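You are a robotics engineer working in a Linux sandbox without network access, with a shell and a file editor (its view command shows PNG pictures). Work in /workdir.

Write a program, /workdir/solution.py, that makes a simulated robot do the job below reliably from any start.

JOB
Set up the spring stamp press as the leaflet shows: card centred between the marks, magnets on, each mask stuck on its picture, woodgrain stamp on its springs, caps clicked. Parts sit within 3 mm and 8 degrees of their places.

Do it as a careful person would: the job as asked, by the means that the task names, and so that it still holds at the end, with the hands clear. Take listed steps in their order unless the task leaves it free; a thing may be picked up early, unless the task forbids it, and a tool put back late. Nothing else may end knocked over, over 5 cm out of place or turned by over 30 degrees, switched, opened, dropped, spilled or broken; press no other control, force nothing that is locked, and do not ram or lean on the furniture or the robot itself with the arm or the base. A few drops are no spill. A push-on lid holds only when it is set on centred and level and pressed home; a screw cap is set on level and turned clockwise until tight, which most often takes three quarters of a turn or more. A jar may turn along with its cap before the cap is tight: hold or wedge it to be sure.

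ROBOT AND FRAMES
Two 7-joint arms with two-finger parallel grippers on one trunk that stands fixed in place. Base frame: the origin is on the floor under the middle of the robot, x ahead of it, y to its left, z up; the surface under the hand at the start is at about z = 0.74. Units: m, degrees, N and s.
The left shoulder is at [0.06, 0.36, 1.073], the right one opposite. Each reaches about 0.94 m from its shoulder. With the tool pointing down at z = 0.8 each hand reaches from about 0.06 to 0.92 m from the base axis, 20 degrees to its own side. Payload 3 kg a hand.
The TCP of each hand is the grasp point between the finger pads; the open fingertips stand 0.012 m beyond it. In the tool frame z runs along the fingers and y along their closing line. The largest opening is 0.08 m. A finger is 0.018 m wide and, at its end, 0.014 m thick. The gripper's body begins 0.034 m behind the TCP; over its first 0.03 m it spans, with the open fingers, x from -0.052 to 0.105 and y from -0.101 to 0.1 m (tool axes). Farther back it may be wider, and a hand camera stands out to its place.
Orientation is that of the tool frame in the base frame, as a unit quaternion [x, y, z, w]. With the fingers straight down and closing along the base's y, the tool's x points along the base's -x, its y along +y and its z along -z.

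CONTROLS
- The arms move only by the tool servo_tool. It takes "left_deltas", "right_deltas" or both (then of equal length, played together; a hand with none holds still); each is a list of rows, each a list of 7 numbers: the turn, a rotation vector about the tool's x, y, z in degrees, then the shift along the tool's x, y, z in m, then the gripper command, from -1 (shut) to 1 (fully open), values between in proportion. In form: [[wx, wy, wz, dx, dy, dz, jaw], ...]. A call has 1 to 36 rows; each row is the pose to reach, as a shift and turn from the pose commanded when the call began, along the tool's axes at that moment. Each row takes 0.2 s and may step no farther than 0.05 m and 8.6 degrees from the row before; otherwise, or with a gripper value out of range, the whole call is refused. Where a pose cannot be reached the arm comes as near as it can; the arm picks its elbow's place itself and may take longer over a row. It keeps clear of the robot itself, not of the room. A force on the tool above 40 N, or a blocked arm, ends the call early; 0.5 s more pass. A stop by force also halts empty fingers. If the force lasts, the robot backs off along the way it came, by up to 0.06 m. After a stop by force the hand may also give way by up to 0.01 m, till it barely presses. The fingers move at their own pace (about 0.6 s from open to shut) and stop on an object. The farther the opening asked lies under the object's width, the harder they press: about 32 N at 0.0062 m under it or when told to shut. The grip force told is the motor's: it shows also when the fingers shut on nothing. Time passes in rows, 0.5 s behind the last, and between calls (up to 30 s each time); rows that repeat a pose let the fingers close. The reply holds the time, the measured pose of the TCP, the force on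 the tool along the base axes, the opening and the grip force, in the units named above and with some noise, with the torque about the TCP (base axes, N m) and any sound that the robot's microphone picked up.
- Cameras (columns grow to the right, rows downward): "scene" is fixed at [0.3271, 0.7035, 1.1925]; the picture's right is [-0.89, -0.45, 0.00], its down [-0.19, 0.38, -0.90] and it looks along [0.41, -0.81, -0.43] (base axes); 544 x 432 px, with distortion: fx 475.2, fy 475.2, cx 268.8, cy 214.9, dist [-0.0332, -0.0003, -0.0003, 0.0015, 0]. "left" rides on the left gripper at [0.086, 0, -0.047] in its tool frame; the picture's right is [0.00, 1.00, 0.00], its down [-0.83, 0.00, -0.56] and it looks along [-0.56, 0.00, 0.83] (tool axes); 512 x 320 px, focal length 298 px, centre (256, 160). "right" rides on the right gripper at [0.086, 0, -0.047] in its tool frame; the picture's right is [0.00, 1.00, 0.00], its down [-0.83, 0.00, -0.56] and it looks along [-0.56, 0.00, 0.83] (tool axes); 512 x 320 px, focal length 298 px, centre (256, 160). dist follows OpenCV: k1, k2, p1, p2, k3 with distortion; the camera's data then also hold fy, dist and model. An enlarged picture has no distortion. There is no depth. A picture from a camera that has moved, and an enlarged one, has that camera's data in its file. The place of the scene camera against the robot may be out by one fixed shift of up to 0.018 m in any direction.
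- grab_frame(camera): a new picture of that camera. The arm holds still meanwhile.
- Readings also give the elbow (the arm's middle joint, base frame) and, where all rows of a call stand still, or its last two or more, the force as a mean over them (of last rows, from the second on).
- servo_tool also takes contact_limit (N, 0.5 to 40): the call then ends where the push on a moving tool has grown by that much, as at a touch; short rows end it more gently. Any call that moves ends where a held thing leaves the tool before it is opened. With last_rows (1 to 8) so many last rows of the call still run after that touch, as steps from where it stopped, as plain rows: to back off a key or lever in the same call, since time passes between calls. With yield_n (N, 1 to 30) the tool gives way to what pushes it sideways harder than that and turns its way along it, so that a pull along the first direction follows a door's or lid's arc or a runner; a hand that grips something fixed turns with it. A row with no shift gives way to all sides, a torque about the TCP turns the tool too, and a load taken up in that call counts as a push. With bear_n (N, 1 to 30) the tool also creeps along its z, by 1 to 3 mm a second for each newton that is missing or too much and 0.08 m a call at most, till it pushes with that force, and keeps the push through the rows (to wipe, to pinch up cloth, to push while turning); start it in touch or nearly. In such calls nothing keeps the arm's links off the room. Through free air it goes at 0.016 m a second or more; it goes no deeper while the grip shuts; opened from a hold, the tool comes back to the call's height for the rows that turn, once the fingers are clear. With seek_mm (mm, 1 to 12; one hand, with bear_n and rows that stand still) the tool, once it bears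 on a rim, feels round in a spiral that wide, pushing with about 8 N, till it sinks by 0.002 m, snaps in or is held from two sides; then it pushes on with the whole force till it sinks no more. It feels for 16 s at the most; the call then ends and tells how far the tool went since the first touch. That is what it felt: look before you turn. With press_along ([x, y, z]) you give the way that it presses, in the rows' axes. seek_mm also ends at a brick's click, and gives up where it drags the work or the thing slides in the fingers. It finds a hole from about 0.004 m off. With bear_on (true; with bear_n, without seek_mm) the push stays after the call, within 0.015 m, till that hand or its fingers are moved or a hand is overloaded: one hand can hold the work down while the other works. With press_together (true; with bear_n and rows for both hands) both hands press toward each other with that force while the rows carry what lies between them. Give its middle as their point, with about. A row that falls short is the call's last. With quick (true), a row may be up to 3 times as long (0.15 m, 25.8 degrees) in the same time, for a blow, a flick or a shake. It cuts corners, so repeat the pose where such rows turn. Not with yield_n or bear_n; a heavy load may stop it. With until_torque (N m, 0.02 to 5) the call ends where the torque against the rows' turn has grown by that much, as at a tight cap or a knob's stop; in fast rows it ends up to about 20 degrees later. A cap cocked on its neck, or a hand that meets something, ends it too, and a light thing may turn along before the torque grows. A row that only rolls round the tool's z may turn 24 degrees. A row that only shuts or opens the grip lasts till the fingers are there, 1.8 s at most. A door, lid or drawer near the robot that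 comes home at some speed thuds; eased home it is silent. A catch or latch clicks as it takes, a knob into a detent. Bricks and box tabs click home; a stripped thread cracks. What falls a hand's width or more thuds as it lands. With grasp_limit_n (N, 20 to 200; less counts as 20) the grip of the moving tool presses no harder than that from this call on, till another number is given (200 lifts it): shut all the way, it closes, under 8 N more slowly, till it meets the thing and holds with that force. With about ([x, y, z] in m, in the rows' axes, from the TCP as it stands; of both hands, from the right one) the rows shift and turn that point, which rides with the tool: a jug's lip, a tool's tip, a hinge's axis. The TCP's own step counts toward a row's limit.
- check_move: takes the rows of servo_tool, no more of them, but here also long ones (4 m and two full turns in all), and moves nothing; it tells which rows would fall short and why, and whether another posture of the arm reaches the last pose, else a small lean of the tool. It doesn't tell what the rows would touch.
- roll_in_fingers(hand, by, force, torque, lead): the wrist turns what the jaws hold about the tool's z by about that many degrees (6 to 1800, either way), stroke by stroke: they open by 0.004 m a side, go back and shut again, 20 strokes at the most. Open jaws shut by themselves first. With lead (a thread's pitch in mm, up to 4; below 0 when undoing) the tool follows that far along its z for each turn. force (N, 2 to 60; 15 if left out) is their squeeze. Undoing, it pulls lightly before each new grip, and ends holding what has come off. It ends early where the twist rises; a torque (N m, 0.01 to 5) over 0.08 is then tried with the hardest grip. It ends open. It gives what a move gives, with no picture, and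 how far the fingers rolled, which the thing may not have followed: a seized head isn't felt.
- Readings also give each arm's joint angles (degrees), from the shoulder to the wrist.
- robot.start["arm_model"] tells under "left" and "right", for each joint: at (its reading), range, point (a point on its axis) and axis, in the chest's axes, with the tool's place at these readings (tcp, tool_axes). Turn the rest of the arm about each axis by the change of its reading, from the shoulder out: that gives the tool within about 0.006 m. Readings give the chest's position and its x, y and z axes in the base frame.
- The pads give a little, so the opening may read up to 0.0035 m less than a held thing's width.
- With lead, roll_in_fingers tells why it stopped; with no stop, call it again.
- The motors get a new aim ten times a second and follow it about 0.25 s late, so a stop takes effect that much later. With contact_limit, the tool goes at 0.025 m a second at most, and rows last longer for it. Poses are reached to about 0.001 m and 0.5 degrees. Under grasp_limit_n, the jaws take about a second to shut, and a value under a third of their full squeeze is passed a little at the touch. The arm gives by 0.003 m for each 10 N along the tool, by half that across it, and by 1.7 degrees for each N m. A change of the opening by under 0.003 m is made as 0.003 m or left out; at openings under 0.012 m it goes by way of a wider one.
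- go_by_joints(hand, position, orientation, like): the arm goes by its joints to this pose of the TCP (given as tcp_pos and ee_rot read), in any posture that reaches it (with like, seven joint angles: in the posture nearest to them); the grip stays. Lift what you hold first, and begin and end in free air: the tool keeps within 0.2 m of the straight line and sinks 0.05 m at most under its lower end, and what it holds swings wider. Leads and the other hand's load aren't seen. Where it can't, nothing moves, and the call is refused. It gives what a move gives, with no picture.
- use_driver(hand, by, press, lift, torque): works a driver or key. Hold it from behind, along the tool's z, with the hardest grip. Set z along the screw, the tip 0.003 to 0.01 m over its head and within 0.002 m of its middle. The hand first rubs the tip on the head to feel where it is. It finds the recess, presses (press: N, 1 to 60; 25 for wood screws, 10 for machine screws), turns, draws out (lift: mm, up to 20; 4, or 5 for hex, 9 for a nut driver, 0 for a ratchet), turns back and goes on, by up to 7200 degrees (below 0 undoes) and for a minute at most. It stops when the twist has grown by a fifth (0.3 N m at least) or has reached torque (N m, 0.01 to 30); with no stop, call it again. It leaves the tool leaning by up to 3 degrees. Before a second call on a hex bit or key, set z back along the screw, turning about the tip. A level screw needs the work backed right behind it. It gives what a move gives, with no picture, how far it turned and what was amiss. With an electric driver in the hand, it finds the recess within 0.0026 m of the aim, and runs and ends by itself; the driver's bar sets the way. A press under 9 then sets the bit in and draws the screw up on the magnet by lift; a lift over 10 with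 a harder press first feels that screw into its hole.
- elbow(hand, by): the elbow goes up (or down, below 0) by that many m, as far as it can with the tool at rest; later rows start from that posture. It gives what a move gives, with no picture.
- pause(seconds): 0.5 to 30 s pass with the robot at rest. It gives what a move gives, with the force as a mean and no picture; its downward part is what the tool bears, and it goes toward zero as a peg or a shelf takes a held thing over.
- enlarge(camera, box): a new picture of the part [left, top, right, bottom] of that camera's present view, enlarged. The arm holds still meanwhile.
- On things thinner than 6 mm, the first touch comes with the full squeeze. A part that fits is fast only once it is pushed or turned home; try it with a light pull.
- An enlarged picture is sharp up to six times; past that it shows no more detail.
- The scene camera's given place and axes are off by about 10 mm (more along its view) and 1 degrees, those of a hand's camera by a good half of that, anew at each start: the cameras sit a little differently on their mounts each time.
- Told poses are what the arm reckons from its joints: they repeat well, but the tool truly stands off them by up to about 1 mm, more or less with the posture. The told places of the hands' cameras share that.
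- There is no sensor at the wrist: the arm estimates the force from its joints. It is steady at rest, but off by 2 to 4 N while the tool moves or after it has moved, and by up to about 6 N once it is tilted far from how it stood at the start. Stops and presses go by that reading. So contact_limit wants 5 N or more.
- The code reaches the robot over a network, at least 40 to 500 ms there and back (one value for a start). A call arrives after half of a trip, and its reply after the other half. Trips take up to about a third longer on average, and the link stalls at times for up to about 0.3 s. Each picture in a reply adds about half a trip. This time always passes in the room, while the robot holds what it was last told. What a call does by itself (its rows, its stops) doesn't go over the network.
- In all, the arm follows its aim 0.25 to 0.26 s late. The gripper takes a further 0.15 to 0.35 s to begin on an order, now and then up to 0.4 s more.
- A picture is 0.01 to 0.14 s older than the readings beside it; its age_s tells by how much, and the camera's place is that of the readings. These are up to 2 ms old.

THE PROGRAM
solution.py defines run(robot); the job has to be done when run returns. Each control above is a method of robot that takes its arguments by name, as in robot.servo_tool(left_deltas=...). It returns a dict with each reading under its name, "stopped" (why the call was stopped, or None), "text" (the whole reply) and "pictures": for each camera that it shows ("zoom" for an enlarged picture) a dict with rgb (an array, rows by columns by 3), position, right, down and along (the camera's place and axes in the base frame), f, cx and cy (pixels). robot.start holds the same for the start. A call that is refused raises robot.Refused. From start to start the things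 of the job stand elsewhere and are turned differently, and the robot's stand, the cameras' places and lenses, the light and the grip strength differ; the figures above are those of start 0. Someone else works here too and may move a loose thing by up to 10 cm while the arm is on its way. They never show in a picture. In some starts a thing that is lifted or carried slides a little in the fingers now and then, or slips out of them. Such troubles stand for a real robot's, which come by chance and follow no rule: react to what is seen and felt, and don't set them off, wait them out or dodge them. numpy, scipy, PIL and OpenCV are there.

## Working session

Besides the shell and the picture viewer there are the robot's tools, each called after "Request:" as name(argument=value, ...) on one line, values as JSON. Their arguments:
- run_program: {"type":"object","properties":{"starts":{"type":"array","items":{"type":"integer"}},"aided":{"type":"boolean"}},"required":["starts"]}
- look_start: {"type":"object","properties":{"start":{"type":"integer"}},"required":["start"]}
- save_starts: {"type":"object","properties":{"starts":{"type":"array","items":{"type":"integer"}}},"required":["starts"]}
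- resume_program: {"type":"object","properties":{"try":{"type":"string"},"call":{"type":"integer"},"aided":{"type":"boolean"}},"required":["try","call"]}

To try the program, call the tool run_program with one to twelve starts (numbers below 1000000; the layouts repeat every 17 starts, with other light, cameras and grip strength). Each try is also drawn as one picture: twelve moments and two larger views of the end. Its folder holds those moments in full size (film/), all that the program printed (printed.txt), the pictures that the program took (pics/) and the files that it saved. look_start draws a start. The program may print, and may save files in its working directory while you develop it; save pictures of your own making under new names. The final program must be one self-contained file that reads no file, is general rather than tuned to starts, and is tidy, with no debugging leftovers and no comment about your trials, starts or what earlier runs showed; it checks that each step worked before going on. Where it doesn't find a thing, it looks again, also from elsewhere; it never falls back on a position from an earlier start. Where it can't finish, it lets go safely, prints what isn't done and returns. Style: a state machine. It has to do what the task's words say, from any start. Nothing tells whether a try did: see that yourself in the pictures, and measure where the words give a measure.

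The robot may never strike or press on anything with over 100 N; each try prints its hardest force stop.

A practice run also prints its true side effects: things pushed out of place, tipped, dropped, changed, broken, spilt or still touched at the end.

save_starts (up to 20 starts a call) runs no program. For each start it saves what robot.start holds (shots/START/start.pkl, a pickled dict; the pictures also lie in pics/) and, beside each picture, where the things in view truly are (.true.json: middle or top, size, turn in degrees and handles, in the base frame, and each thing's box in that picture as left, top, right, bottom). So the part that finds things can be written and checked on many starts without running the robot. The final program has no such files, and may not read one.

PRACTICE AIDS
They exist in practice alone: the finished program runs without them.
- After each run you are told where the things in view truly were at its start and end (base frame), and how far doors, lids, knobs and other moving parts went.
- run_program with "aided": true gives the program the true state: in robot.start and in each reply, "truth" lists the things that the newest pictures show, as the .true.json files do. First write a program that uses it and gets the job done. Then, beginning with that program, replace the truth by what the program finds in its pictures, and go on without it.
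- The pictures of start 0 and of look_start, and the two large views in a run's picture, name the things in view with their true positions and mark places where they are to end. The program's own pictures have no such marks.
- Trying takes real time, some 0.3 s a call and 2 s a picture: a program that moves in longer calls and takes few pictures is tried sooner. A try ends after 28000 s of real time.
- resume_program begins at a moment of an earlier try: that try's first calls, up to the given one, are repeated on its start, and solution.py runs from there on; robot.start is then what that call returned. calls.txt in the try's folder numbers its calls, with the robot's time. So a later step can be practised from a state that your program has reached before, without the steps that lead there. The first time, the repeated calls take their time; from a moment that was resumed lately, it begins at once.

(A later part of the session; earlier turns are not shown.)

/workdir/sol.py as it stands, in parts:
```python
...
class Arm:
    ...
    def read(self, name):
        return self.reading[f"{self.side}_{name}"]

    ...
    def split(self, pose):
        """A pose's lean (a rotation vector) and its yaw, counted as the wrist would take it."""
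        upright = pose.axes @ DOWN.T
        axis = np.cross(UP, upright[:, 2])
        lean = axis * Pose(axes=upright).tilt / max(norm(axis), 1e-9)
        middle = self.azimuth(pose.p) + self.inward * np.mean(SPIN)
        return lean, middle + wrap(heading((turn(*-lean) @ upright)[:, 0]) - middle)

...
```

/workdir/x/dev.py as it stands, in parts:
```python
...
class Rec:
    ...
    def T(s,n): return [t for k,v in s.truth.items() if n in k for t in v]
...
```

```bash
cd /workdir; cat src/40_things.py
```

```text
# ---------------------------------------------------------------- the things of the kit

TABLE_ROUGHLY = 0.74
PLATEN_HEIGHT = 16 * MM     # above the table
POST_TIP = 49.5 * MM        # above the platen
RULER = box((-82.6, -70.4), (-82, 82), (-4, 4.2))
CORNER_MARKS = [mm((55 * x, 57 * y, 0), (55 * x, 71 * y, 0), (41 * x, 71 * y, 0))
                for x in (-1, 1) for y in (-1, 1)]
CROSS_LINES = [mm((0, -80, 0), (0, 80, 0)), mm((-68, 0, 0), (68, 0, 0))]
PRESS_BULK = np.concatenate([wall(ring(4, 49.5, (0, y), 8), 50) for y in (-100, 100)]
                            + [wall(rectangle(6, 82, 4.2, (-76.5, 0)), 4),
                               wall(rectangle(85, 118, -6), 8)])


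def ruler_outline(view, pose, length):
    """All of it but its foot on the side of the platen, which hides it."""
    rim = silhouette(view, pose, RULER, length)
    return rim[(rim[..., 2].min(1) > 0) | (rim[..., 0].mean(1) < -76 * MM)], "gold"


def bare_press_model(view, pose):
    marks = np.concatenate([pieces(mark, 3.5 * MM) for mark in CORNER_MARKS])
    marks = marks[norm(abs(marks.mean(1)) - mm(55, 71, 0), axis=1) > 3 * MM]
    cross = np.concatenate([pieces(line, 14 * MM) for line in CROSS_LINES])
    return [(marks, "white", "line", 0.04), (cross, "white", "line", 0.015),
            ruler_outline(view, pose, 12 * MM)]


def covered_press_model(view, pose):
    """What a card leaves to be seen of the press: the ruler and the ends of the cross lines."""
    cross = np.concatenate([pieces(line, 3 * MM) for line in CROSS_LINES])
    cross = cross[(abs(cross.mean(1)) > mm(57, 73, 1)).any(1)]
    return [(cross, "white", "line", 0.015), ruler_outline(view, pose, 5 * MM)]


def guess_press(view, near, half, yaws):
    step, size = 2 * MM, 120 * MM
    ruler = contrast(drawn([RULER[[0, 2, 6, 4]]], size, step), 3)
    lines = contrast(drawn(CORNER_MARKS + CROSS_LINES, size, step, False), 4)
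    return scan(view, near, half, step, yaws, yellow=spinning(ruler), lines=spinning(lines))[0]


def fit_bare_press(view, guess):
    """The press's pose in a view whose camera need not be calibrated yet, or None."""
    pose, _ = fit([view], bare_press_model, guess, "xyzZ", (8, 5))
    pose, share = fit([view], bare_press_model, pose, "xyzXYZ", (3, 2))
    return pose if share > 0.7 else None


def hidden(view, pose, outline, solid, margin):
    """Which pieces of an outline a view shows within the outline of a solid."""
    hull = cv2.convexHull(view.pixels(pose(solid)).astype(np.float32))
    least = -margin * view.scale(pose.p)
    return np.array([max(cv2.pointPolygonTest(hull, tuple(end), True) for end in ends) > least
                     for ends in view.pixels(pose(outline))])


class Thing:
    """A part of the kit.

    `span` is how much a close picture of it takes in, `sure` the share of its edges that make
    a finding, and `blur` how far (mm) they may seem to lie from their places.
    """

    span, sure, blur = 70 * MM, 0.7, 0.7
    symmetries = [Pose()]

    def hunches(self, view, ground):
        """Poses that are worth a closer look when none of the guesses is borne out."""
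        return []

    def held_model(self, view, pose):
        """The edges that tell how it sits between the fingers."""
        return self.model(view, pose)

    def is_shown(self, view, pose):
        return view.shows(pose(np.array(list(itertools.product(*self.bounds.T))))).sum() >= 6


class Round(Thing):
    """A small round part; its origin is the middle of its foot."""

    symmetries = [level((0, 0, 0), yaw) for yaw in range(0, 360, 15)]

    def __init__(self, name, cue, edges, profile):
        self.name, self.cue, self.edges = name, cue, edges
        self.solid = lathe(*profile)
        self.radius, self.height = np.max(profile, axis=0)
        self.middle = mm(0, 0, self.height / 2)
        self.bulk = wall(ring(self.radius, self.height, count=12), self.height)
        self.bounds = mm((-10, -10, 0), (10, 10, self.height))

    def model(self, view, pose):
        return [(silhouette(view, pose, self.solid, 4 * MM), *self.edges)]

    def is_lying(self, pose):
        return 45 < pose.tilt < 135

    def ground(self, pose):
        """The height of what it rests on in that pose."""
        return pose(self.middle)[2] - (self.radius * MM if self.is_lying(pose) else self.middle[2])

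    def stances(self, view, guess, reaches, within):
        """Fits of it where a view shows a guess: standing, and lying every way round."""
        pixel, ground = view.pixels(guess(self.middle)), self.ground(guess)
        centred = Pose(-self.middle)
        standing = level(view.at_height(pixel, ground + self.middle[2])) * centred
        yield fit([view], self.model, standing, "xy", reaches, within)
        middle = view.at_height(pixel, ground + self.radius * MM)
        for yaw in range(0, 360, 45):
            lying = Pose(middle, turn(z=yaw) @ turn(y=90)) * centred
            pose, share = fit([view], self.model, lying, "yzX", (6, *reaches), within)
            yield pose, share - 0.05

    def hunches(self, view, ground):
        """Where a view shows patches of its colour and about its size, the likeliest first."""
        full = 2 * self.radius * self.height
        found = patches(view, self.cue, ground + self.middle[2], 0.9 * self.radius)
        return ranked([(level(point - self.middle), -abs(np.log(area / full / 0.85)))
                       for point, area in found], -0.75)

    def guesses(self, view, ground):
        found = []
        for hunch in self.hunches(view, ground):
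            fits = self.stances(view, hunch, (5, 3, 2), 1)
            standing = next(fits)
            found.append(standing if standing[1] > 0.6 else max(fits, key=score))
        return ranked(found, 0.6)

    def settle(self, view, guess):
        standing, *lying = self.stances(view, guess, (5, 3), 0.7)
        best = [standing, *sorted(lying, key=score)[-3:]]
        return max((self.refine([view], pose) for pose, _ in best),
                   key=lambda result: result[1] - 0.12 * is_fallen(result[0]))

    def refine(self, views, pose):
        """The height of a lying part can be told only from two sides."""
        free = "xyz" if not self.is_lying(pose) else "xyzX" if len(views) > 1 else "yzX"
        return fit(views, self.model, pose, free, (3, 2, 1.5))

    def verify(self, view, target):
        return fit([view], self.model, target, "xy", (4, 3, 2, 1.5))


class Spring(Round):
    sure = 0.6
    PITCH = 4.2     # mm

    def model(self, view, pose):
        """Close by, a lying spring is mostly gaps, so it is traced with them filled in."""
        if not self.is_lying(pose) or view.scale(pose.p) < 2.5 / MM:
            return super().model(view, pose)
        rim = silhouette(view, pose, self.solid * (0.9, 0.9, 1), 4 * MM)
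        return [(rim, view.filled(self.cue, pose.p), "edge", 0.04, 3)]

    def stripes(self, view, pose):
        """How clearly a view shows its coils along it."""
        along = np.arange(3, 29, 0.25)
        facing = pose * level((0, 0, 0), heading(pose.local(view.pose.p)))
        light = np.log(view.plan("white", facing, box([5.5], [0], along)[None])[0] + 0.05)
        waves = np.hanning(len(along)) * np.exp(2j * np.pi * along / self.PITCH)
        return 4 * abs(np.mean(waves * (light - light.mean())))

    def refine(self, views, pose):
        """A standing spring is tried at three heights, since a fit can catch on the wrong coil."""
        refine = super().refine
        if self.is_lying(pose):
            pose, share = refine(views, pose)
            return pose, share if self.stripes(views[0], pose) > 0.2 else 0.0
        return max((refine(views, pose.shifted(UP * turns * self.PITCH * MM))
                    for turns in (0, -1, 1)), key=score)

    def held_model(self, view, pose):
        """Too little of it shows between the fingers; its post will centre it."""
        return []

    def verify(self, view, target):
        """Its coils must show to both sides of the post, in the lower half and in the upper."""
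        facing = level(target.p, heading(view.pose.p - target.p))
        flanks = [box([0], side * np.linspace(4.8, 6.3, 4), np.arange(foot, foot + 13, 0.5))
                  for side in (-1, 1) for foot in (2, 17)]
        return target, ramp(view.plan(self.cue, facing, np.array(flanks)).mean(1).min(), 0, 0.3)


class Magnet(Round):
    """The foot of its knob is of no use for measuring: it is mirrored in the disc below."""

    DISC = pieces(ring(9.2, 5), 3 * MM)

    def model(self, view, pose):
        knob = silhouette(view, pose, self.solid, 3 * MM)
        disc = self.DISC[~hidden(view, pose, self.DISC, self.solid, MM)]
        return [(knob[knob[..., 2].min(1) > 7 * MM], *self.edges), (disc, "colour", "change")]

    def held_model(self, view, pose):
        """The near rim of the disc, where the red of the knob's mirror image ends."""
        facing = level((0, 0, 0), heading(pose.local(view.pose.p)))
        return [(facing(pieces(ring(9, 5)[[2, 1, 0, -2, -3]], 0.7 * MM)), *self.edges)]


class Cap(Round):
    FLIP = Pose(mm(0, 0, 18), turn(y=180))

    def settle(self, view, guess):
        """Also tells its ends apart: the foot is the one with the bore."""
        pose, share = super().settle(view, guess)
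        facing = pose if pose.local(view.pose.p)[2] > self.middle[2] else pose * self.FLIP
        bore, face = (view.plan("dark", facing, ring(radius, 18)[:, None]).mean()
                      for radius in (2.5, 6))
        return facing * self.FLIP if bore - face > 0.15 else facing, share

    def verify(self, view, target):
        return fit([view], self.model, target, "xyz", (4, 3, 2, 1.5))


class Mask(Thing):
    """A blue sheet with an upright tab at its origin; its shape is in tenths of a millimetre."""

    sure = 0.65
    middle = mm(0, 0, 3)
    TAB = box((-6, 6), (-0.8, 0.8), (0, 16.4))
    bulk = wall(rectangle(6, 0.8, 16.4), 16)
    bounds = mm((-24, -20, -0.5), (24, 20, 16.4))

    def __init__(self, name, place, vein, outline):
        self.name, self.place = name, mm(*place, 0)
        self.vein, self.outline = (np.c_[np.reshape(points, (-1, 2)), np.zeros(len(points) // 2)]
                                   * 0.1 * MM for points in (vein, outline + outline[:2]))
        self.area = cv2.contourArea((self.outline[:, :2] / MM).astype(np.float32))

    def model(self, view, pose):
        rim, vein = pieces(self.outline[::-1], 2 * MM), pieces(self.vein, 2 * MM)
        rim, vein = (part[~hidden(view, pose, part, self.TAB, 0.5 * MM)] for part in (rim, vein))
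        return [(rim, "blue", "edge", 0.03), (vein, "dark", "line", 0.04),
                (silhouette(view, pose, self.TAB, 3 * MM), "colour", "change", 0.03)]

    def guesses(self, view, ground):
        return ranked([(level(point - self.middle), -abs(np.log(area / (0.9 * self.area + 50))))
                       for point, area in patches(view, "sky", ground + self.middle[2], 4)], -1)

    def settle(self, view, guess):
        views, step = [view], 0.5 * MM

        def kernel(yaw):
            spin = level((0, 0, 0), yaw)
            tab = view.pixels(guess(spin(self.TAB))).astype(np.float32)
            tab = guess.local(view.at_height(cv2.convexHull(tab)[:, 0], guess.p[2]))
            return contrast(drawn([spin(self.outline), tab], 30 * MM, step), 5)

        tries = unlike(scan(view, guess, 38 * MM, step, range(0, 360, 6), blue=kernel), 5)
        tries += [tries[0] * level((0, 0, 0), 180)]
        results = [fit(views, self.model, fit(views, self.model, pose, "xyzZ", (2.5, 1.5))[0],
                       "xyzZ", (0.8,), 0.3) for pose in tries]
        pose, share = max(results, key=score)
        return level(view.at_height(view.pixels(pose.p), max(pose.p[2], guess.p[2])), pose.yaw), share

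    def refine(self, views, pose):
        return fit(views, self.model, pose, "xyzZ", (2.5, 1.5, 0.8))

    def verify(self, view, target):
        """The picture on the card has the same outline, so the blue within it must show too."""
        guess, _ = self.settle(view, target)
        guess = level(view.at_height(view.pixels(guess.p), target.p[2]), guess.yaw)
        pose, share = max((fit([view], self.model, start, "xyZ", (1.5, 1)) for start in (target, guess)),
                          key=score)
        inner = np.r_[0.55 * self.outline, 0.8 * self.outline]
        return pose, min(share, view.plan("azure", pose, inner[:, None]).mean())


class Card(Thing):
    """The card; its origin is the middle of its printed face."""

    name = "card"
    span, blur = 0.3, 1.3
    middle = mm(0, 0, 0)
    OUTLINE = rectangle(54, 70)
    bulk = wall(OUTLINE, 1)
    bounds = mm((-54, -70, -1), (54, 70, 0))

    def model(self, view, pose):
        """Being so bright, it looks a little larger than it is."""
        rim = pieces(rectangle(54.35, 70.35), 7 * MM)
        return [(rim[norm(abs(rim.mean(1)) - mm(54, 70, 0), axis=1) > 17 * MM], "white", "edge")]

    def guesses(self, view, ground):
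        step = 3 * MM
        kernel = contrast(drawn([self.OUTLINE], 105 * MM, step), 4)
        near = level(view.at_height(view.centre, ground + 12 * MM))
        found = scan(view, near, 0.3, step, range(0, 180, 4), paper=spinning(kernel))[0]
        return ranked([self.settle(view, found)], 0.5)

    def settle(self, view, guess):
        pose, _ = fit([view], self.model, guess, "xyzZ", (12, 8, 5))
        pose, share = fit([view], self.model, pose, "xyzZ", (2, 1.5))
        ink = np.concatenate([pieces(mask.outline + mask.place, MM)[:, 0] for mask in MASKS])
        ways = [pose, pose * level((0, 0, 0), 180)]
        darkness = [view.plan("dark", way, ink[:, None]).mean() for way in ways]
        return ways[np.argmax(darkness)], share

    def refine(self, views, pose):
        return fit(views, self.model, pose, "xyzZ", (4, 2, 1.5), self.blur)

    def verify(self, view, target):
        kernel = contrast(drawn([self.OUTLINE], 104 * MM, 2 * MM), 4)
        guess = scan(view, target, 0.14, 2 * MM, range(-30, 31, 3), paper=spinning(kernel))[0]
        return max((fit([view], self.model, pose, "xyZ", (4, 2, 1.5), self.blur)
                    for pose in (target, guess)), key=score)


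class Bar(Thing):
    """The clear stamp bar; its origin is the middle of its plate's underside."""

    name = "stamp bar"
    span, sure = 0.3, 0.55
    symmetries = [Pose(), level((0, 0, 0), 180)]
    middle = mm(0, 0, 22)
    PLATE = box((-25.8, 25.8), (-114, 114), (0, 8))
    KNOB = lathe((10.8, 8), (14.8, 17.5), (14.8, 32.3), (13.1, 34.1))
    bulk = np.r_[wall(rectangle(26, 114, 8), 12), wall(ring(15, 34.5), 26)]
    bounds = mm((-26, -114, -3.5), (26, 114, 8))

    def knob_model(self, view, pose):
        return [(silhouette(view, pose, self.KNOB, 4 * MM), "dark", "edge", 0.15)]

    def plate_model(self, view, pose):
        rim = silhouette(view, pose, self.PLATE, 8 * MM)
        return [(rim[~hidden(view, pose, rim, self.KNOB, MM)], "pale", "edge", 0.02)]

    def model(self, view, pose):
        return self.knob_model(view, pose) + self.plate_model(view, pose)

    def guesses(self, view, ground):
        found = [fit([view], self.knob_model, level(point - self.middle), "xy", (6, 3), 1.5)
                 for point, area in patches(view, "black", ground + self.middle[2], 14)
                 if 400 < area < 1900]
        return ranked([self.settle(view, knob) for knob in ranked(found, 0.6)], 0.45)

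    def settle(self, view, guess):
        step = 2 * MM
        kernel = spinning(contrast(drawn([rectangle(26, 114)], 130 * MM, step), 4))
        plan = view.plan("pale", guess, square(130 * MM, step) + UP * 4 * MM)
        ways = [(guess * level((0, 0, 0), yaw), (plan * kernel(yaw)).sum())
                for yaw in range(0, 180, 3)]
        results = []
        for way in unlike(ranked(ways, -np.inf), 4, 180):
            pose, _ = fit([view], self.model, way, "xyzZ", (12, 8))
            pose, share = fit([view], self.model, pose, "xyzXYZ", (8, 5, 3, 2), 0.7)
            results.append((pose, min(share, 0.1 + support(view, self.plate_model, pose))))
        return max(results, key=score)

    def refine(self, views, pose):
        return fit(views, self.model, pose, "xyzXYZ", (4, 3, 2), 0.7)

    def verify(self, view, target):
        return fit([view], self.model, target, "xyzXZ", (4, 3, 2), 0.7, damping=0.5)


CARD, BAR = Card(), Bar()
MAGNET = Magnet("magnet", "scarlet", ("red", "edge", 0.08), [(6.5, 4), (6.5, 18.8), (5.5, 20)])
SPRING = Spring("spring", "steel", ("paper", "edge", 0.04), [(6.8, 0.5), (6.8, 31.5)])
CAP = Cap("cap", "yellow", ("ochre", "edge", 0.08), [(9, 0), (9, 16.8), (8, 18)])
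MASKS = [
    Mask("maple mask", (17, 40), [-48, -143, -23, -70, 43, 60, 100, 157],
         [122, 198, 82, 186, 52, 168, 12, 172, -8, 150, -28, 94, -34, 96, -42, 130, -54, 140, -72,
          144, -104, 176, -142, 122, -168, 114, -168, 82, -152, 32, -158, 28, -214, 40, -234, 36,
          -200, -34, -202, -58, -180, -82, -164, -92, -178, -110, -172, -118, -122, -136, -46,
          -144, -8, -186, 10, -196, 24, -194, 36, -182, 62, -196, 86, -200, 112, -186, 138, -182,
          158, -168, 168, -154, 136, -120, 166, -114, 204, -94, 202, -74, 234, -22, 182, 8, 124,
          10, 150, 26, 170, 52, 174, 80, 162, 92, 132, 108, 138, 140, 126, 166]),
    Mask("beech mask", (29, -14), [150, 174, 40, 60, -78, -74],
         [162, 186, 22, 172, -19, 164, -71, 142, -120, 100, -148, 52, -160, 22, -168, -12, -175,
          -92, -174, -184, -101, -167, -1, -157, 44, -146, 71, -132, 94, -117, 130, -80, 162, -22,
          170, -2, 176, 34, 176, 92]),
    Mask("birch mask", (-29, 4), [-155, -65, -85, -43, -35, 0],
         [-100, 156, -134, 110, -154, 70, -162, 32, -164, -66, -146, -86, -56, -152, -14, -168, 28,
          -166, -10, -126, 50, -122, 84, -106, 76, -88, 46, -64, 102, -58, 128, -44, 94, -20, 86,
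          -8, 122, 2, 140, 18, 124, 40, 146, 54, 140, 74, 166, 90, 138, 104, 104, 98, 92, 120, 68,
          114, 60, 162, 40, 134, 18, 120, 6, 170, -38, 120, -68, 72, -80, 126]),
    Mask("small acorn mask", (-38, -53), [-45, 27, -20, 37, 5, 41, 30, 37, 48, 28],
         [10, 94, 0, 83, -25, 72, -48, 54, -55, 44, -56, 24, -42, -30, -26, -68, -4, -89, 16, -95,
          24, -92, 39, -79, 48, -61, 56, -14, 56, 10, 52, 41, 44, 60]),
    Mask("large acorn mask", (-5, -40), [-58, 58, -35, 65, 5, 53, 45, 13, 74, -56],
         [92, 106, 74, 111, 60, 101, 48, 98, 6, 98, -22, 93, -42, 86, -60, 71, -66, 54, -90, 29,
          -112, -16, -114, -47, -112, -68, -96, -92, -70, -105, -42, -111, 5, -105, 50, -87, 92,
          -55, 110, -36, 116, -16, 112, 22, 92, 68]),
]
```

```bash
cd /workdir; cat src/30_seeing.py src/50_calibration.py; ls runs/047_start33 runs/047_start33/st | head -40; ls shots | head -3; ls runs/*/data.pkl
```

```text
# ---------------------------------------------------------------- pictures

def ramp(value, low, high):
    return np.clip((value - low) / (high - low), 0, 1)


def filtered(image, operation, size):
    return cv2.morphologyEx(image, operation, np.ones((size, size), np.uint8))


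def low(r, g, b):
    return np.minimum(np.minimum(r, g), b)


def high(r, g, b):
    return np.maximum(np.maximum(r, g), b)


def grey(*rgb):
    return ramp((low(*rgb) + 0.05) / (high(*rgb) + 0.05), 0.67, 0.85)


def steel(*rgb):
    rough = filtered(np.log(low(*rgb) + 0.1), cv2.MORPH_GRADIENT, 3)
    return grey(*rgb) * ramp(rough, 0.05, 0.3)


FEATURES = {
    "white": low,
    "steel": steel,
    "black": lambda r, g, b: grey(r, g, b) * ramp(-high(r, g, b), -0.47, -0.37),
    "dark": lambda r, g, b: -np.log(high(r, g, b) + 0.05),
    "paper": lambda r, g, b: 2 * low(r, g, b) - high(r, g, b),
    "pale": lambda r, g, b: (np.minimum(r, b) + 0.02) / (high(r, g, b) + 0.02),
    "lines": lambda r, g, b: ramp(filtered(np.minimum(r, b), cv2.MORPH_TOPHAT, 7), 0.02, 0.2),
    "gold": lambda r, g, b: np.minimum(r, 1.3 * g) - b,
    "ochre": lambda r, g, b: (np.minimum(r, 1.3 * g) - b) / (r + 0.1),
    "yellow": lambda r, g, b: ramp((np.minimum(r, 1.3 * g) - b) / (r + 0.1), 0.4, 0.55),
    "red": lambda r, g, b: (r - g - abs(g - b)) / (r + 0.15),
    "scarlet": lambda r, g, b: ramp((r - g - abs(g - b)) / (r + 0.15), 0.2, 0.45),
    "blue": lambda r, g, b: b - 0.75 * r,
    "azure": lambda r, g, b: ramp((b - r) / (b + 0.05), 0.12, 0.22),
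    "sky": lambda r, g, b: ramp(np.minimum(b - r, 3 * (b - g)), 0.06, 0.14) * ramp(g, 0.3, 0.44),
}


def sample(image, pixels):
    grid = pixels.reshape(len(pixels), -1, 2).astype(np.float32)
    values = cv2.remap(image, grid[..., 0], grid[..., 1], cv2.INTER_LINEAR)
    return values.reshape(pixels.shape[:-1] + image.shape[2:])


class View:
    """A picture of a hand camera, with the camera's place corrected by its mount."""

    def __init__(self, picture, mount, tool=Pose(), fingers=()):
        self.tool, self.fingers = tool, fingers
        axes = np.c_[picture["right"], picture["down"], picture["along"]]
        self.told = Pose(picture["position"], Rotation.from_matrix(axes).as_matrix())
        self.pose = self.told * mount
        self.f = picture["f"]
        self.centre = np.array([picture["cx"], picture["cy"]]) - 0.5
        self.rgb = np.asarray(picture["rgb"], np.float32) / 255
        self.size = np.array(self.rgb.shape[1::-1])
        self.features = {"colour": self.rgb}

    def feature(self, name):
        if name not in self.features:
            self.features[name] = FEATURES[name](*cv2.split(self.rgb))
        return self.features[name]

    def blobs(self, name, point, narrowest):
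        """Makes a feature solid and drops what is narrower (mm) at that point; names the result."""
        size = max(3, round(narrowest * MM * self.scale(point))) | 1
        if (name, size) not in self.features:
            image = (self.feature(name) > 0.5).astype(np.float32)
            image = filtered(image, cv2.MORPH_CLOSE, size // 3 | 1)
            self.features[name, size] = filtered(image, cv2.MORPH_OPEN, size)
        return name, size

    def filled(self, name, point):
        """Fills a feature's gaps and drops its thin lines, as at that point; names the result."""
        size = round(3.5 * MM * self.scale(point)) | 1
        if (name, -size) not in self.features:
            disc = cv2.getStructuringElement(cv2.MORPH_ELLIPSE, (size, size))
            image = cv2.morphologyEx(self.feature(name), cv2.MORPH_CLOSE, disc)
            image = cv2.morphologyEx(image, cv2.MORPH_OPEN, disc)
            self.features[name, -size] = cv2.GaussianBlur(image, (0, 0), size / 6)
        return name, -size

    def pixels(self, points):
        seen = self.pose.local(points)
        return seen[..., :2] / np.maximum(seen[..., 2:], MM) * self.f + self.centre

    def inside(self, pixels, margin=0):
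        return ((pixels >= margin) & (pixels <= self.size - 1 - margin)).all(-1)

    def shows(self, points):
        """Which points lie within the picture and not behind the fingers."""
        shown = self.inside(self.pixels(points), 3)
        eye = self.tool.local(self.pose.p)
        rays = self.tool.local(points) - eye + 1e-9
        for corners in self.fingers:
            first, last = np.sort([(corner - eye) / rays for corner in corners], axis=0)
            shown &= first.max(-1) > np.minimum(last.min(-1), 1)
        return shown

    def rays(self, pixels):
        flat = (np.asarray(pixels, float) - self.centre) / self.f
        return np.concatenate([flat, np.ones_like(flat[..., :1])], -1) @ self.pose.axes.T

    def at_height(self, pixels, z):
        rays = self.rays(pixels)
        return self.pose.p + rays * (z - self.pose.p[2]) / rays[..., 2:]

    def scale(self, point):
        """Pixels to the metre at that point."""
        return self.f / np.maximum(self.pose.local(point)[..., 2], 10 * MM)

    def plan(self, feature, frame, grid):
        """A feature as it would look from above, on a grid of points of that frame."""
        return sample(self.feature(feature), self.pixels(frame(grid)))


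def square(half, step):
    """A grid of points round the origin: x grows with the column and y with the row."""
    ticks = np.arange(-round(half / step), round(half / step) + 1) * step
    x, y = np.meshgrid(ticks, ticks)
    return np.dstack([x, y, np.zeros_like(x)])


def drawn(chains, half, step, filled=True):
    """Outlines drawn on the grid that square() gives."""
    middle = round(half / step)
    canvas = np.zeros((2 * middle + 1,) * 2, np.uint8)
    for chain in chains:
        corners = [np.round((chain[:, :2] / step + middle) * 16).astype(np.int32)]
        if filled:
            cv2.fillPoly(canvas, corners, 255, cv2.LINE_8, 4)
        else:
            cv2.polylines(canvas, corners, False, 255, 1, cv2.LINE_AA, 4)
    return canvas.astype(np.float32) / 255


def contrast(shape, around):
    """A filter that answers with a shape's mean value less that of the band around it."""
    band = ndimage.maximum_filter(shape, 2 * around + 1) * (1 - shape)
    return shape / shape.sum() - band / band.sum()


def spinning(kernel):
    """A function that gives the kernel turned to any yaw."""
    middle = (len(kernel) // 2,) * 2
    return lambda yaw: cv2.warpAffine(kernel, cv2.getRotationMatrix2D(middle, -float(yaw), 1),
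                                      kernel.shape)


def patches(view, feature, z, narrowest):
    """The middle and the area (square mm) of each patch of a feature, taken to lie at height z."""
    image = view.feature(view.blobs(feature, view.at_height(view.centre, z), narrowest))
    _, _, stats, middles = cv2.connectedComponentsWithStats(image.astype(np.uint8))
    points = view.at_height(middles[1:], z)
    return zip(points, stats[1:, cv2.CC_STAT_AREA] / (view.scale(points) * MM) ** 2)


def scan(view, frame, half, step, yaws, **filters):
    """For each yaw, the pose near a frame in which the filters answer most; the best come first.

    Each filter is named after a feature and is a function that gives the kernel for a yaw.
    """
    grid = square(half, step)
    plans = {name: view.plan(name, frame, grid) for name in filters}
    found = []
    for yaw in yaws:
        answer = sum(cv2.filter2D(plans[name], -1, filters[name](yaw)) for name in filters)
        peak = np.unravel_index(answer.argmax(), answer.shape)
        found.append((frame * level(grid[peak], yaw), answer[peak]))
    return ranked(found, -np.inf)


def score(finding):
    return finding[1]


def ranked(found, least):
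    """Of (pose, score) pairs, the poses that score more than `least`, the best first."""
    return [pose for pose, worth in sorted(found, key=score, reverse=True) if worth > least]


def unlike(poses, count, period=360):
    """The first few of these poses that are turned well away from one another."""
    chosen = []
    for pose in poses:
        turns = [abs(wrap((pose.yaw - other.yaw) * 360 / period)) * period / 360 for other in chosen]
        if len(chosen) < count and min(turns, default=period) > 15:
            chosen.append(pose)
    return chosen


def silhouette(view, pose, solid, length):
    """The outline of a convex solid in a view, as pieces in the solid's own frame."""
    hull = cv2.convexHull(view.pixels(pose(solid)).astype(np.float32), returnPoints=False).ravel()
    return pieces(solid[np.r_[hull, hull[0]]], length)


class Trace:
    """Where a view shows pieces of a thing's outline, sought to both sides of their places.

    An "edge" has more of the feature inside than outside, a "line" is a thin stripe of it
    and a "change" is a step of either sign. Along a `ragged` outline, misses count so much less.
    """

    def __init__(self, view, pose, reach, outline, feature, kind="edge", least=0.06, ragged=1):
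        outline, reach = outline[view.shows(pose(outline)).all(1)], reach + (ragged - 1) * MM
        self.view, self.sought, self.ragged = view, len(outline), ragged
        self.points, self.normals, self.found = np.zeros((0, 3)), np.zeros((0, 2)), np.zeros((0, 2))
        self.scale = view.scale(pose(outline.mean((0, 1))) if len(outline) else pose.p)
        if not len(outline):
            return
        ends = view.pixels(pose(outline))
        along = ends[:, 1] - ends[:, 0]
        normals = along[:, ::-1] * (1, -1) / (norm(along, axis=1, keepdims=True) + 1e-9)
        width = 2 * max(0.9, self.scale * (0.4 if kind == "line" else 0.15) * MM)
        span, pad = int(2 * max(reach * self.scale, 2)), int(3 * width)
        offsets = np.arange(-span - pad, span + pad + 1) / 2
        feet = ends[:, :1] + along[:, None] * np.linspace(0.1, 0.9, 5)[:, None]
        grid = feet[:, :, None] + normals[:, None, None] * offsets[:, None]
        profile = sample(view.feature(feature), np.clip(grid, 0, view.size - 1)).mean(1)
        order = 2 if kind == "line" else 1
        answer = -ndimage.gaussian_filter1d(profile, width, 1, order) * 2.5 * width ** order
        if kind == "change":
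            answer = norm(answer.reshape(len(ends), len(offsets), -1), axis=2)
        answer, offsets = answer[:, pad:-pad], offsets[pad:-pad]
        k = (answer * (1 - 0.5 * (2 * offsets / span) ** 2))[:, 1:-1].argmax(1) + 1
        rows = np.arange(len(k))
        for _ in range(3):
            k = np.clip(k + np.sign(answer[rows, k + 1] - answer[rows, k - 1]).astype(int)
                        * (np.maximum(answer[rows, k + 1], answer[rows, k - 1]) > answer[rows, k]),
                        1, len(offsets) - 2)
        before, peak, after = (answer[rows, k + side] for side in (-1, 0, 1))
        keep = (peak > least) & (peak >= np.maximum(before, after))
        shift = offsets[k] + (after - before) / (4 * (2 * peak - before - after) + 1e-9)
        self.points, self.normals = outline.mean(1)[keep], normals[keep]
        self.found = (ends.mean(1) + normals * shift[:, None])[keep]

    def misses(self, pose):
        """How far (mm) the outline in that pose lies from what was found."""
        off = self.view.pixels(pose(self.points)) - self.found
        return (off * self.normals).sum(1) / self.scale / MM / self.ragged


def misses(traces, pose):
    return np.concatenate([[], *(trace.misses(pose) for trace in traces)])


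def traced(views, model, pose, reach):
    return [Trace(view, pose, reach * MM, *part) for view in views for part in model(view, pose)]


def share_near(traces, pose, within):
    near = sum((abs(t.misses(pose)) < max(within, 0.7 / t.scale / MM)).sum() for t in traces)
    return near / max(sum(trace.sought for trace in traces), 8)


def support(view, model, pose, within=0.7):
    """The share of a model's edges that a view shows within so many mm of their places."""
    return share_near(traced([view], model, pose, 2 * within), pose, within)


def fit(views, model, pose, free, reaches, within=0.5, damping=0.02):
    """Refines a pose by a model's edges; also tells what share of them bear the result out.

    `free` names what may change: x, y, z for shifts and X, Y, Z for turns, in the thing's axes.
    """
    chosen = np.eye(6)[["xyzXYZ".index(name) for name in free]]
    for reach in reaches:
        traces = traced(views, model, pose, reach)
        if len(misses(traces, pose)) < 2 * len(free):
            return pose, 0.0
        step = least_squares(lambda v: np.r_[misses(traces, pose.nudged(v @ chosen)), damping * v],
                             np.zeros(len(free)), loss="cauchy", f_scale=max(0.3, reach / 4),
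                             xtol=1e-3, max_nfev=25).x
        pose = pose.nudged(step @ chosen)
    return pose, share_near(traces, pose, within)
# ---------------------------------------------------------------- calibration and survey

def calibrated(sightings, platen=None):
    """A camera's mount, the press's pose and how many of the (view, pose found in it) pairs agree.

    `platen` is the height at which the fingers felt the platen, if they have.
    """
    groups = [traced([view], bare_press_model, pose, 2) for view, pose in sightings]
    traces = sum(groups, [])
    first = level(sightings[0][1].p, sightings[0][1].yaw)

    def unpack(v):
        return Pose().nudged(v[:6]), first.nudged([*v[6:9], 0, 0, v[9]])

    def residuals(v):
        mount, press = unpack(v)
        for view, _ in sightings:
            view.pose = view.told * mount
        felt = np.full(30, 0 if platen is None else 0.3 * (press.p[2] - platen) / MM)
        return np.r_[misses(traces, press), felt, v[:3] / 15, v[3:6] / 0.6]

    rough = least_squares(residuals, np.zeros(10), loss="soft_l1").x
    result = least_squares(residuals, rough, loss="cauchy", f_scale=0.5)
    mount, press = unpack(result.x)
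    return mount, press, sum(np.median(abs(misses(group, press))) < 0.9 for group in groups)


def standing_points(views, table):
    """Points of whatever stands well above the table, by stereo from shifted views."""
    first = views[0]
    pixels = np.dstack(np.meshgrid(*map(np.arange, first.size))).astype(float)
    heights = first.pose.p[2] - 1 / np.linspace(1 / (first.pose.p[2] - table),
                                                1 / (first.pose.p[2] - table - 0.17), 64)
    textures = []
    for view in views:
        image = np.log(cv2.GaussianBlur(view.rgb, (0, 0), 0.8) + 0.08)
        textures.append(image - cv2.GaussianBlur(image, (0, 0), 4))
    costs = []
    for z in heights:
        points = first.at_height(pixels, z)
        unlike = [abs(sample(texture, view.pixels(points)) - textures[0]).sum(2)
                  for view, texture in zip(views[1:], textures[1:])]
        costs.append(cv2.blur(sum(unlike), (7, 7)))
    costs = np.array(costs)
    best = costs.argmin(0)
    rivals = np.where(abs(np.arange(len(heights))[:, None, None] - best) > 4, costs, np.inf)
    sure = (costs.min(0) + 0.01 < 0.65 * rivals.min(0)) & (heights[best] > table + 30 * MM)
    labels = np.where(sure, best, -50).astype(np.int16)
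    cv2.filterSpeckles(labels, -50, 60, 1)
    chosen = (labels >= 0) & (first.rays(pixels)[..., 2] < 0)
    points = first.at_height(pixels[chosen], heights[best[chosen], None])
    return grounded(np.unique(np.round(points / (6 * MM)), axis=0) * 6 * MM, table)


def grounded(points, table):
    """Leaves out the small clusters of points that float in the air: they are false matches."""
    tree = cKDTree(points)
    _, labels = connected_components(tree.sparse_distance_matrix(tree, 19 * MM))
    footed = np.isin(labels, labels[points[:, 2] < table + 65 * MM])
    return points[footed | (np.bincount(labels)[labels] > 60)]
runs/047_start33:
calls.txt
film.png
joints.txt
log.txt
printed.txt
solution.py
st
taps.txt
times.txt

runs/047_start33/st:
54_find
58_pick
66_carry
68_seat
73_check_card
75_centre
84_check_card
86_begin
90_find
0
1
10
runs/009_start4/data.pkl
runs/009_start8/data.pkl
runs/010_start0/data.pkl
runs/010_start1/data.pkl
runs/010_start10/data.pkl
runs/010_start12/data.pkl
runs/010_start13/data.pkl
runs/010_start14/data.pkl
runs/010_start15/data.pkl
runs/010_start2/data.pkl
runs/010_start6/data.pkl
runs/010_start7/data.pkl
runs/010_start9/data.pkl
runs/011_start1/data.pkl
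runs/012_start1/data.pkl
runs/013_start1/data.pkl
runs/014_start1/data.pkl
runs/015_start1/data.pkl
runs/016_start1/data.pkl
runs/017_start1/data.pkl
runs/018_start1/data.pkl
runs/019_start1/data.pkl
runs/020_start1/data.pkl
runs/021_start1/data.pkl
runs/022_start1/data.pkl
runs/023_start1/data.pkl
runs/024_start1/data.pkl
runs/025_start1/data.pkl
runs/026_start1/data.pkl
runs/028_start1/data.pkl
runs/029_start1/data.pkl
runs/030_start1/data.pkl
runs/031_start1/data.pkl
runs/032_start1/data.pkl
runs/033_start1/data.pkl
runs/034_start1/data.pkl
runs/035_start1/data.pkl
runs/036_start1/data.pkl
runs/037_start1/data.pkl
runs/038_start1/data.pkl
runs/040_start2/data.pkl
runs/040_start3/data.pkl
runs/040_start5/data.pkl
runs/040_start8/data.pkl
```

```bash
cd /workdir; cat > acc.py <<'E'
import re,glob,sys,numpy as np,collections
D=collections.defaultdict(list)
for f in sorted(sum((glob.glob('runs/%s_*/log.txt'%r) for r in sys.argv[1:]),[])):
    name='card'; first=True; held=None
    for l in open(f):
        m=re.search(r'find:(.*?) \(',l)
        if m: name=m[1]; first=True
        m=re.search(r'held \((\S+) (\S+) (\S+) .*err\((\S+) (\S+) (\S+) ',l)
        if m: held=[float(v) for v in m.groups()]
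        m=re.search(r'check \((\S+) (\S+) \S+ \| (\S+) .*?err\((\S+) (\S+) (\S+) y(\S+).*press \(.*\| (\S+) ',l)
        if m:
            v=[float(x) for x in m.groups()]; a=np.radians(v[7]); R=np.array([[np.cos(a),-np.sin(a)],[np.sin(a),np.cos(a)]])
            h=R.T@held[3:5] if held and name!='card' else [0,0]
            if np.hypot(*v[3:5])<4 and first: D[name].append([*v[:3],*(R.T@v[3:5]),v[6],*h])
            first=False
np.set_printoptions(precision=2,suppress=True)
print('own x y yaw | own-true X Y yaw | held own-true X Y')
for k,v in D.items(): v=np.array(v); print('%-17s'%k,len(v),v.mean(0),v.std(0))
E
python3 acc.py 044 045 046 047; python3 acc.py 047
```

```text
own x y yaw | own-true X Y yaw | held own-true X Y
card              43 [-0.05  0.26  0.26  0.13  0.33  0.05  0.    0.  ] [0.65 0.37 0.29 1.07 0.66 0.33 0.   0.  ]
far magnet        44 [-0.2  -0.71  0.    0.02 -0.78  0.    0.12 -0.15] [0.89 0.65 0.   0.67 0.58 0.   0.66 0.5 ]
near magnet       43 [-0.04 -0.12  0.    0.09 -0.5   0.   -0.   -0.43] [0.56 0.71 0.   0.61 0.47 0.   0.54 0.58]
beech mask        34 [-0.04 -0.4   0.03 -0.29 -0.18  0.61 -0.03  0.66] [0.45 0.91 1.06 1.01 0.43 0.82 0.72 0.55]
birch mask        33 [ 0.24  0.15  0.22 -0.34 -0.16  0.29 -0.21  0.2 ] [1.01 0.96 0.56 0.83 0.49 0.52 0.99 0.76]
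maple mask        32 [ 0.21 -0.05 -0.42 -0.6  -0.23 -0.14 -0.51  0.2 ] [0.5  0.89 0.44 0.83 0.55 0.29 0.62 0.66]
small acorn mask  28 [-0.13  0.07 -0.05 -0.51 -0.21 -0.02 -0.21  0.12] [0.59 0.42 2.22 0.85 0.61 2.15 0.73 0.52]
large acorn mask  18 [-0.06 -0.08  0.86  0.09  0.15  1.09  0.12  0.44] [0.47 0.44 1.4  0.66 0.59 1.47 0.67 0.59]
far spring        24 [ 0.    0.    0.    0.19 -0.15  0.   -0.04 -0.24] [0.   0.   0.   0.71 0.4  0.   0.67 0.45]
near spring       19 [ 0.    0.    0.    0.22 -0.52  0.   -0.16 -0.32] [0.   0.   0.   0.79 0.74 0.   0.63 0.78]
stamp bar         19 [-0.15  0.17 -0.   -0.21 -0.39  9.33 -0.39 -0.02] [ 0.49  0.53  0.21  0.72  0.44 91.69  0.88  0.73]
far cap           18 [ 0.19 -0.58  0.    0.22 -1.14  0.   -0.1  -0.47] [0.26 0.42 0.   0.78 0.55 0.   0.62 0.58]
near cap          18 [-0.1   0.06  0.   -0.03 -0.36  0.   -0.14 -0.52] [0.34 0.2  0.   0.72 0.48 0.   0.52 0.51]
own x y yaw | own-true X Y yaw | held own-true X Y
card              12 [ 0.16  0.11  0.28  0.05  0.28 -0.08  0.    0.  ] [0.52 0.46 0.32 0.96 0.51 0.33 0.   0.  ]
far magnet        12 [-0.49 -0.92  0.   -0.01 -0.78  0.    0.31 -0.12] [0.91 0.58 0.   0.46 0.63 0.   0.62 0.47]
near magnet       12 [-0.12 -0.17  0.    0.21 -0.61  0.    0.06 -0.36] [0.58 0.6  0.   0.48 0.35 0.   0.55 0.58]
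far spring        9 [ 0.    0.    0.    0.28 -0.18  0.   -0.   -0.11] [0.   0.   0.   0.47 0.19 0.   0.58 0.31]
near spring       8 [ 0.    0.    0.    0.48 -0.62  0.    0.08 -0.41] [0.   0.   0.   0.64 0.56 0.   0.35 0.53]
stamp bar         8 [-0.3   0.06  0.02 -0.17 -0.58 22.34 -0.25 -0.04] [  0.57   0.52   0.2    0.71   0.37 107.65   0.54   0.76]
far cap           7 [ 0.11 -0.57  0.    0.45 -1.13  0.    0.21 -0.53] [0.25 0.35 0.   0.59 0.32 0.   0.51 0.54]
near cap          7 [-0.09  0.09  0.    0.04 -0.27  0.   -0.06 -0.81] [0.24 0.18 0.   0.59 0.38 0.   0.55 0.27]
maple mask        9 [ 0.07 -0.41 -0.37 -0.84 -0.33 -0.09 -0.64 -0.06] [0.24 1.   0.4  1.01 0.63 0.22 0.65 0.76]
beech mask        8 [-0.34 -0.36 -0.11 -0.15 -0.02  0.7  -0.17  0.61] [0.27 0.51 0.32 0.7  0.36 0.36 0.63 0.57]
birch mask        8 [ 0.31  0.09  0.18 -0.04 -0.2   0.5  -0.23 -0.05] [0.75 0.52 0.18 0.61 0.37 0.62 0.59 0.58]
small acorn mask  8 [ 0.09  0.18  0.22 -0.85 -0.23  0.15 -0.35  0.2 ] [0.51 0.36 2.58 0.71 0.82 2.51 0.54 0.29]
large acorn mask  6 [-0.38 -0.3   0.03  0.03  0.39  0.67  0.08  0.44] [0.25 0.33 1.22 0.48 0.64 1.24 0.61 0.63]
```

```bash
cd /workdir; python3 - <<'E'
import glob,re
for f in sorted(glob.glob('runs/04[2-7]_*/log.txt')):
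    L=open(f).read().split('\n'); name='card'
    for i,l in enumerate(L):
        m=re.search(r'find:(.*?) \(',l)
        if m: name=m[1]
        if '-> centre' in l and name!='card':
            print(f[5:17],name[:11],re.search(r'card \(.*?\)',l)[0],'=>',[re.search(r'card \(.*?\) press \(.*?\)',x)[0] if re.search(r'card \(.*?\) press',x) else x[:70] for x in L[i+1:i+2]], re.search(r'press \(.*?\)',l)[0])
E
echo; python3 - <<'E'
import glob,re
for f in sorted(glob.glob('/workdir/runs/04[5-7]_*/log.txt')):
    L=open(f).read().split('\n'); name='card'; o=[]
    for i,l in enumerate(L):
        m=re.search(r'find:(.*?) \(',l)
        if m: name=m[1]
        m=re.search(r'check .*card \((\S+) (\S+) \S+ \| (\S+) .*-> (\w+)',l)
        if m and ('magnet' in name or name=='card'): o.append('%s:%s,%s,%s%s'%(name[:3],m[1],m[2],m[3],'' if m[4]=='begin' else '!'))
    print(f[14:26],*o)
E
```

```text
044_start10/ small acorn card (1.7 1.8 1.0 | 0.2 t0.0) => [' 519 #310     feel short 5.7  [0.8, 1.5, 0.1]'] press (664.8 40.3 755.7 | -89.1 t0.0)
044_start8/l small acorn card (-0.1 2.2 1.0 | -0.3 t0.0) => [' 522 #326     feel short 6.2  [0.4, 0.3, -0.2]'] press (714.9 24.6 755.7 | -91.2 t0.0)
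045_start11/ small acorn card (0.9 2.4 1.0 | 0.4 t0.0) => [' 465 #279     feel short 6.0  [0.2, 0.2, 2.8]'] press (686.1 -55.0 755.5 | -89.0 t0.0)
045_start12/ far magnet card (0.5 2.4 1.0 | -0.7 t0.0) => [' 772 #419     feel short 6.9  [-0.1, -1.8, 1.3]'] press (657.5 13.2 754.0 | -89.1 t0.0)
045_start14/ small acorn card (1.3 1.8 1.0 | 0.6 t0.0) => [' 509 #306     feel short 6.1  [0.0, 0.8, 0.3]'] press (636.0 -21.7 756.3 | -88.3 t0.0)
045_start15/ large acorn card (1.6 1.6 1.0 | 0.6 t0.0) => [' 613 #355     feel short 6.0  [0.4, -0.1, 2.5]'] press (593.2 -0.4 755.8 | -86.3 t0.0)
045_start2/l small acorn card (1.6 1.5 1.0 | 0.9 t0.0) => [' 512 #260     feel short 7.1  [1.4, 0.6, 0.9]'] press (704.9 -6.0 756.9 | -91.7 t0.0)
045_start5/l small acorn card (0.3 2.2 1.0 | 0.0 t0.0) => [' 464 #282     feel short 6.2  [-0.8, 0.4, 0.3]'] press (666.6 46.3 756.0 | -88.4 t0.0)
045_start5/l small acorn card (-0.5 2.4 1.0 | 0.1 t0.0) => [' 480 #292     feel short 6.2  [0.2, 2.6, 1.2]'] press (666.2 46.2 756.0 | -88.4 t0.0)
045_start7/l small acorn card (1.4 1.8 1.0 | 0.6 t0.0) => [' 526 #270     feel short 6.1  [-1.1, -0.2, 0.2]'] press (661.8 20.2 755.8 | -92.6 t0.0)
045_start9/l small acorn card (2.9 2.0 1.0 | 0.0 t0.0) => [' 639 #392     feel short 5.9  [-0.6, 0.1, 4.2]'] press (676.6 -116.9 755.7 | -89.1 t0.0)
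046_start20/ maple mask card (0.0 1.7 1.0 | 0.4 t0.0) => [' 480 #266     feel short 6.2  [-0.1, -0.9, -0.4]'] press (660.7 21.4 755.7 | -95.6 t0.0)
046_start20/ large acorn card (-1.8 1.3 1.0 | 0.5 t0.0) => [' 652 #356     feel short 6.3  [-0.5, -1.6, 0.3]'] press (660.9 21.6 755.7 | -95.6 t0.0)
046_start28/ maple mask card (0.9 1.1 1.0 | 0.1 t0.0) => [' 453 #266     feel short 6.1  [0.4, -1.1, 1.0]'] press (683.9 -53.5 755.9 | -89.5 t0.0)
046_start28/ small acorn card (0.5 -3.4 1.0 | 0.3 t0.0) => [' 541 #316     feel short 6.3  [1.1, -0.1, 0.4]'] press (683.8 -53.2 755.9 | -89.5 t0.0)
046_start28/ large acorn card (2.2 -0.2 1.0 | -0.1 t0.0) => [' 630 #365     feel short 6.2  [1.1, -1.2, 1.0]'] press (684.0 -53.3 755.9 | -89.5 t0.0)
046_start32/ maple mask card (1.4 0.3 1.0 | -0.1 t0.0) => [' 461 #265     feel short 6.6  [2.4, -0.5, 5.2]'] press (661.7 36.9 755.4 | -85.2 t0.0)
046_start32/ large acorn card (0.1 2.0 1.0 | 0.3 t0.0) => [' 626 #354     feel short 6.7  [2.0, -0.6, 3.2]'] press (661.8 36.8 755.4 | -85.2 t0.0)
046_start33/ maple mask card (-0.7 1.9 1.0 | 0.1 t0.0) => [' 490 #285     feel short 5.9  [-1.7, -0.4, 4.5]'] press (657.0 43.5 755.7 | -91.1 t0.0)
047_start22/ near spring card (-1.6 -1.8 1.0 | 0.3 t0.0) => [' 664 #383     feel short 6.3  [-0.3, 1.2, 3.6]'] press (665.7 46.4 755.1 | -88.3 t0.0)
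047_start26/ small acorn card (2.1 1.3 1.0 | 0.0 t0.0) => [' 598 #314     feel short 6.4  [-0.3, -0.2, -0.7]'] press (677.9 -115.4 755.5 | -89.1 t0.0)
047_start5/l small acorn card (2.2 0.8 1.0 | -0.3 t0.0) => [' 526 #304     feel short 6.4  [-0.6, 0.9, -1.7]'] press (666.4 46.1 755.7 | -88.4 t0.0)

045_start0/l car:0.4,0.3,0.3 far:0.3,0.5,0.3 nea:0.3,0.4,0.3
045_start11/ car:-0.7,0.6,0.5 far:-0.6,0.7,0.4 nea:-0.6,0.7,0.4
045_start12/ car:-1.0,0.1,0.3 far:-1.3,0.1,0.2 nea:-1.3,0.1,0.2 far:-0.8,1.1,-0.3! far:-0.8,1.1,-0.3
045_start13/ car:-0.1,0.7,0.4 far:-0.2,0.8,0.4 nea:-0.2,0.8,0.4
045_start14/ car:0.3,0.8,0.5 far:0.1,0.9,0.4 nea:0.2,0.8,0.4
045_start15/ car:0.0,0.1,0.4 far:0.1,0.0,0.3 nea:0.1,0.0,0.3
045_start16/ car:0.1,0.5,0.7 far:0.1,0.5,0.6 nea:0.1,0.5,0.6
045_start2/l car:0.9,0.3,0.8 far:0.8,0.4,0.8 nea:0.8,0.4,0.8
045_start3/l car:-0.6,-0.3,-0.1 far:-0.4,-0.4,-0.1 nea:-0.4,-0.4,-0.1
045_start5/l car:-0.9,0.6,0.1 far:-1.1,0.7,0.1 nea:-1.0,0.6,0.1
045_start7/l car:0.4,0.7,0.6 far:0.4,0.7,0.6 nea:0.4,0.7,0.6
045_start9/l car:0.7,0.2,0.0 far:0.8,0.3,-0.0 nea:0.8,0.3,-0.0
046_start0/l car:-2.2,-0.6,-0.2 far:-2.3,-0.6,-0.3 nea:-2.3,-0.6,-0.3
046_start10/ car:-1.2,-0.5,-0.1 far:-1.4,-0.4,-0.2 nea:-1.3,-0.4,-0.2
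046_start2/l car:-0.8,-1.0,0.2 far:-1.0,-0.8,0.1 nea:-1.0,-0.8,0.1
046_start20/ car:-1.9,-1.0,0.2 far:-1.9,-1.0,0.1 nea:-2.0,-1.0,0.1
046_start22/ car:-1.9,-1.1,0.3 far:-1.8,-1.1,0.3 nea:-1.9,-1.1,0.3
046_start26/ car:-0.4,-0.5,0.6 far:-0.6,-0.4,0.5 nea:-0.7,-0.3,0.5! nea:-0.5,-0.4,0.5
046_start28/ car:-0.7,-0.5,0.6 far:-1.0,-0.4,0.5! far:0.1,0.2,0.3 nea:0.1,0.3,0.3
046_start29/ car:-0.2,-1.0,-0.1 far:-0.6,-0.9,-0.1 nea:-0.6,-0.9,-0.1
046_start30/ car:-0.5,-1.0,-0.1 far:-0.7,-1.0,-0.1 nea:-0.8,-1.0,-0.1
046_start32/ car:-0.3,-0.2,0.3 far:-0.3,-0.2,0.2 nea:-0.3,-0.2,0.2
046_start33/ car:-1.8,-1.0,0.2 far:-2.0,-1.0,0.2! far:-1.7,0.3,-0.1 nea:-1.7,0.3,-0.1
046_start7/l car:-0.8,-0.9,0.0 far:-0.8,-0.9,-0.0 nea:-0.9,-0.8,-0.0
047_start0/l car:-0.1,-0.9,0.7 far:-0.1,-0.9,0.7 nea:-0.1,-0.9,0.7
047_start10/ car:-1.1,-0.1,0.2 far:-1.0,-0.1,0.1! far:-2.0,-0.5,0.1 nea:-1.9,-0.5,0.1
047_start11/ car:-0.8,0.2,0.0 far:-0.8,0.2,-0.0 nea:-0.9,0.3,-0.0
047_start13/ car:-0.6,-1.1,0.1 far:-0.6,-1.0,0.2 nea:-0.6,-1.1,0.2! nea:-0.6,-1.1,0.2
047_start14/ car:-0.0,0.0,0.7 far:-0.2,0.1,0.7 nea:-0.2,0.1,0.7
047_start16/ car:-0.0,0.1,0.6 far:0.1,0.1,0.5! far:-1.5,-0.2,0.2 nea:-1.6,-0.2,0.2
047_start2/l car:-1.3,-1.2,0.4 far:-1.5,-1.0,0.4 nea:-1.7,-0.9,0.4
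047_start22/ car:-0.4,-0.6,0.0 far:-0.5,-0.6,0.0 nea:-0.4,-0.6,0.0! nea:-0.4,-0.6,0.0
047_start26/ car:0.4,-0.3,-0.1 far:0.3,-0.2,-0.2! far:0.4,-0.2,-0.2 nea:0.4,-0.2,-0.1
047_start28/ car:-0.6,-0.0,0.8 far:-0.9,0.1,0.7! far:-0.8,-0.6,0.1 nea:-0.8,-0.6,0.1
047_start33/ car:0.3,-0.6,0.1 far:0.2,-0.7,0.1 nea:0.2,-0.7,0.1
047_start5/l car:0.1,-0.2,-0.1 far:-0.1,-0.2,-0.1 nea:-0.1,-0.1,-0.1
```

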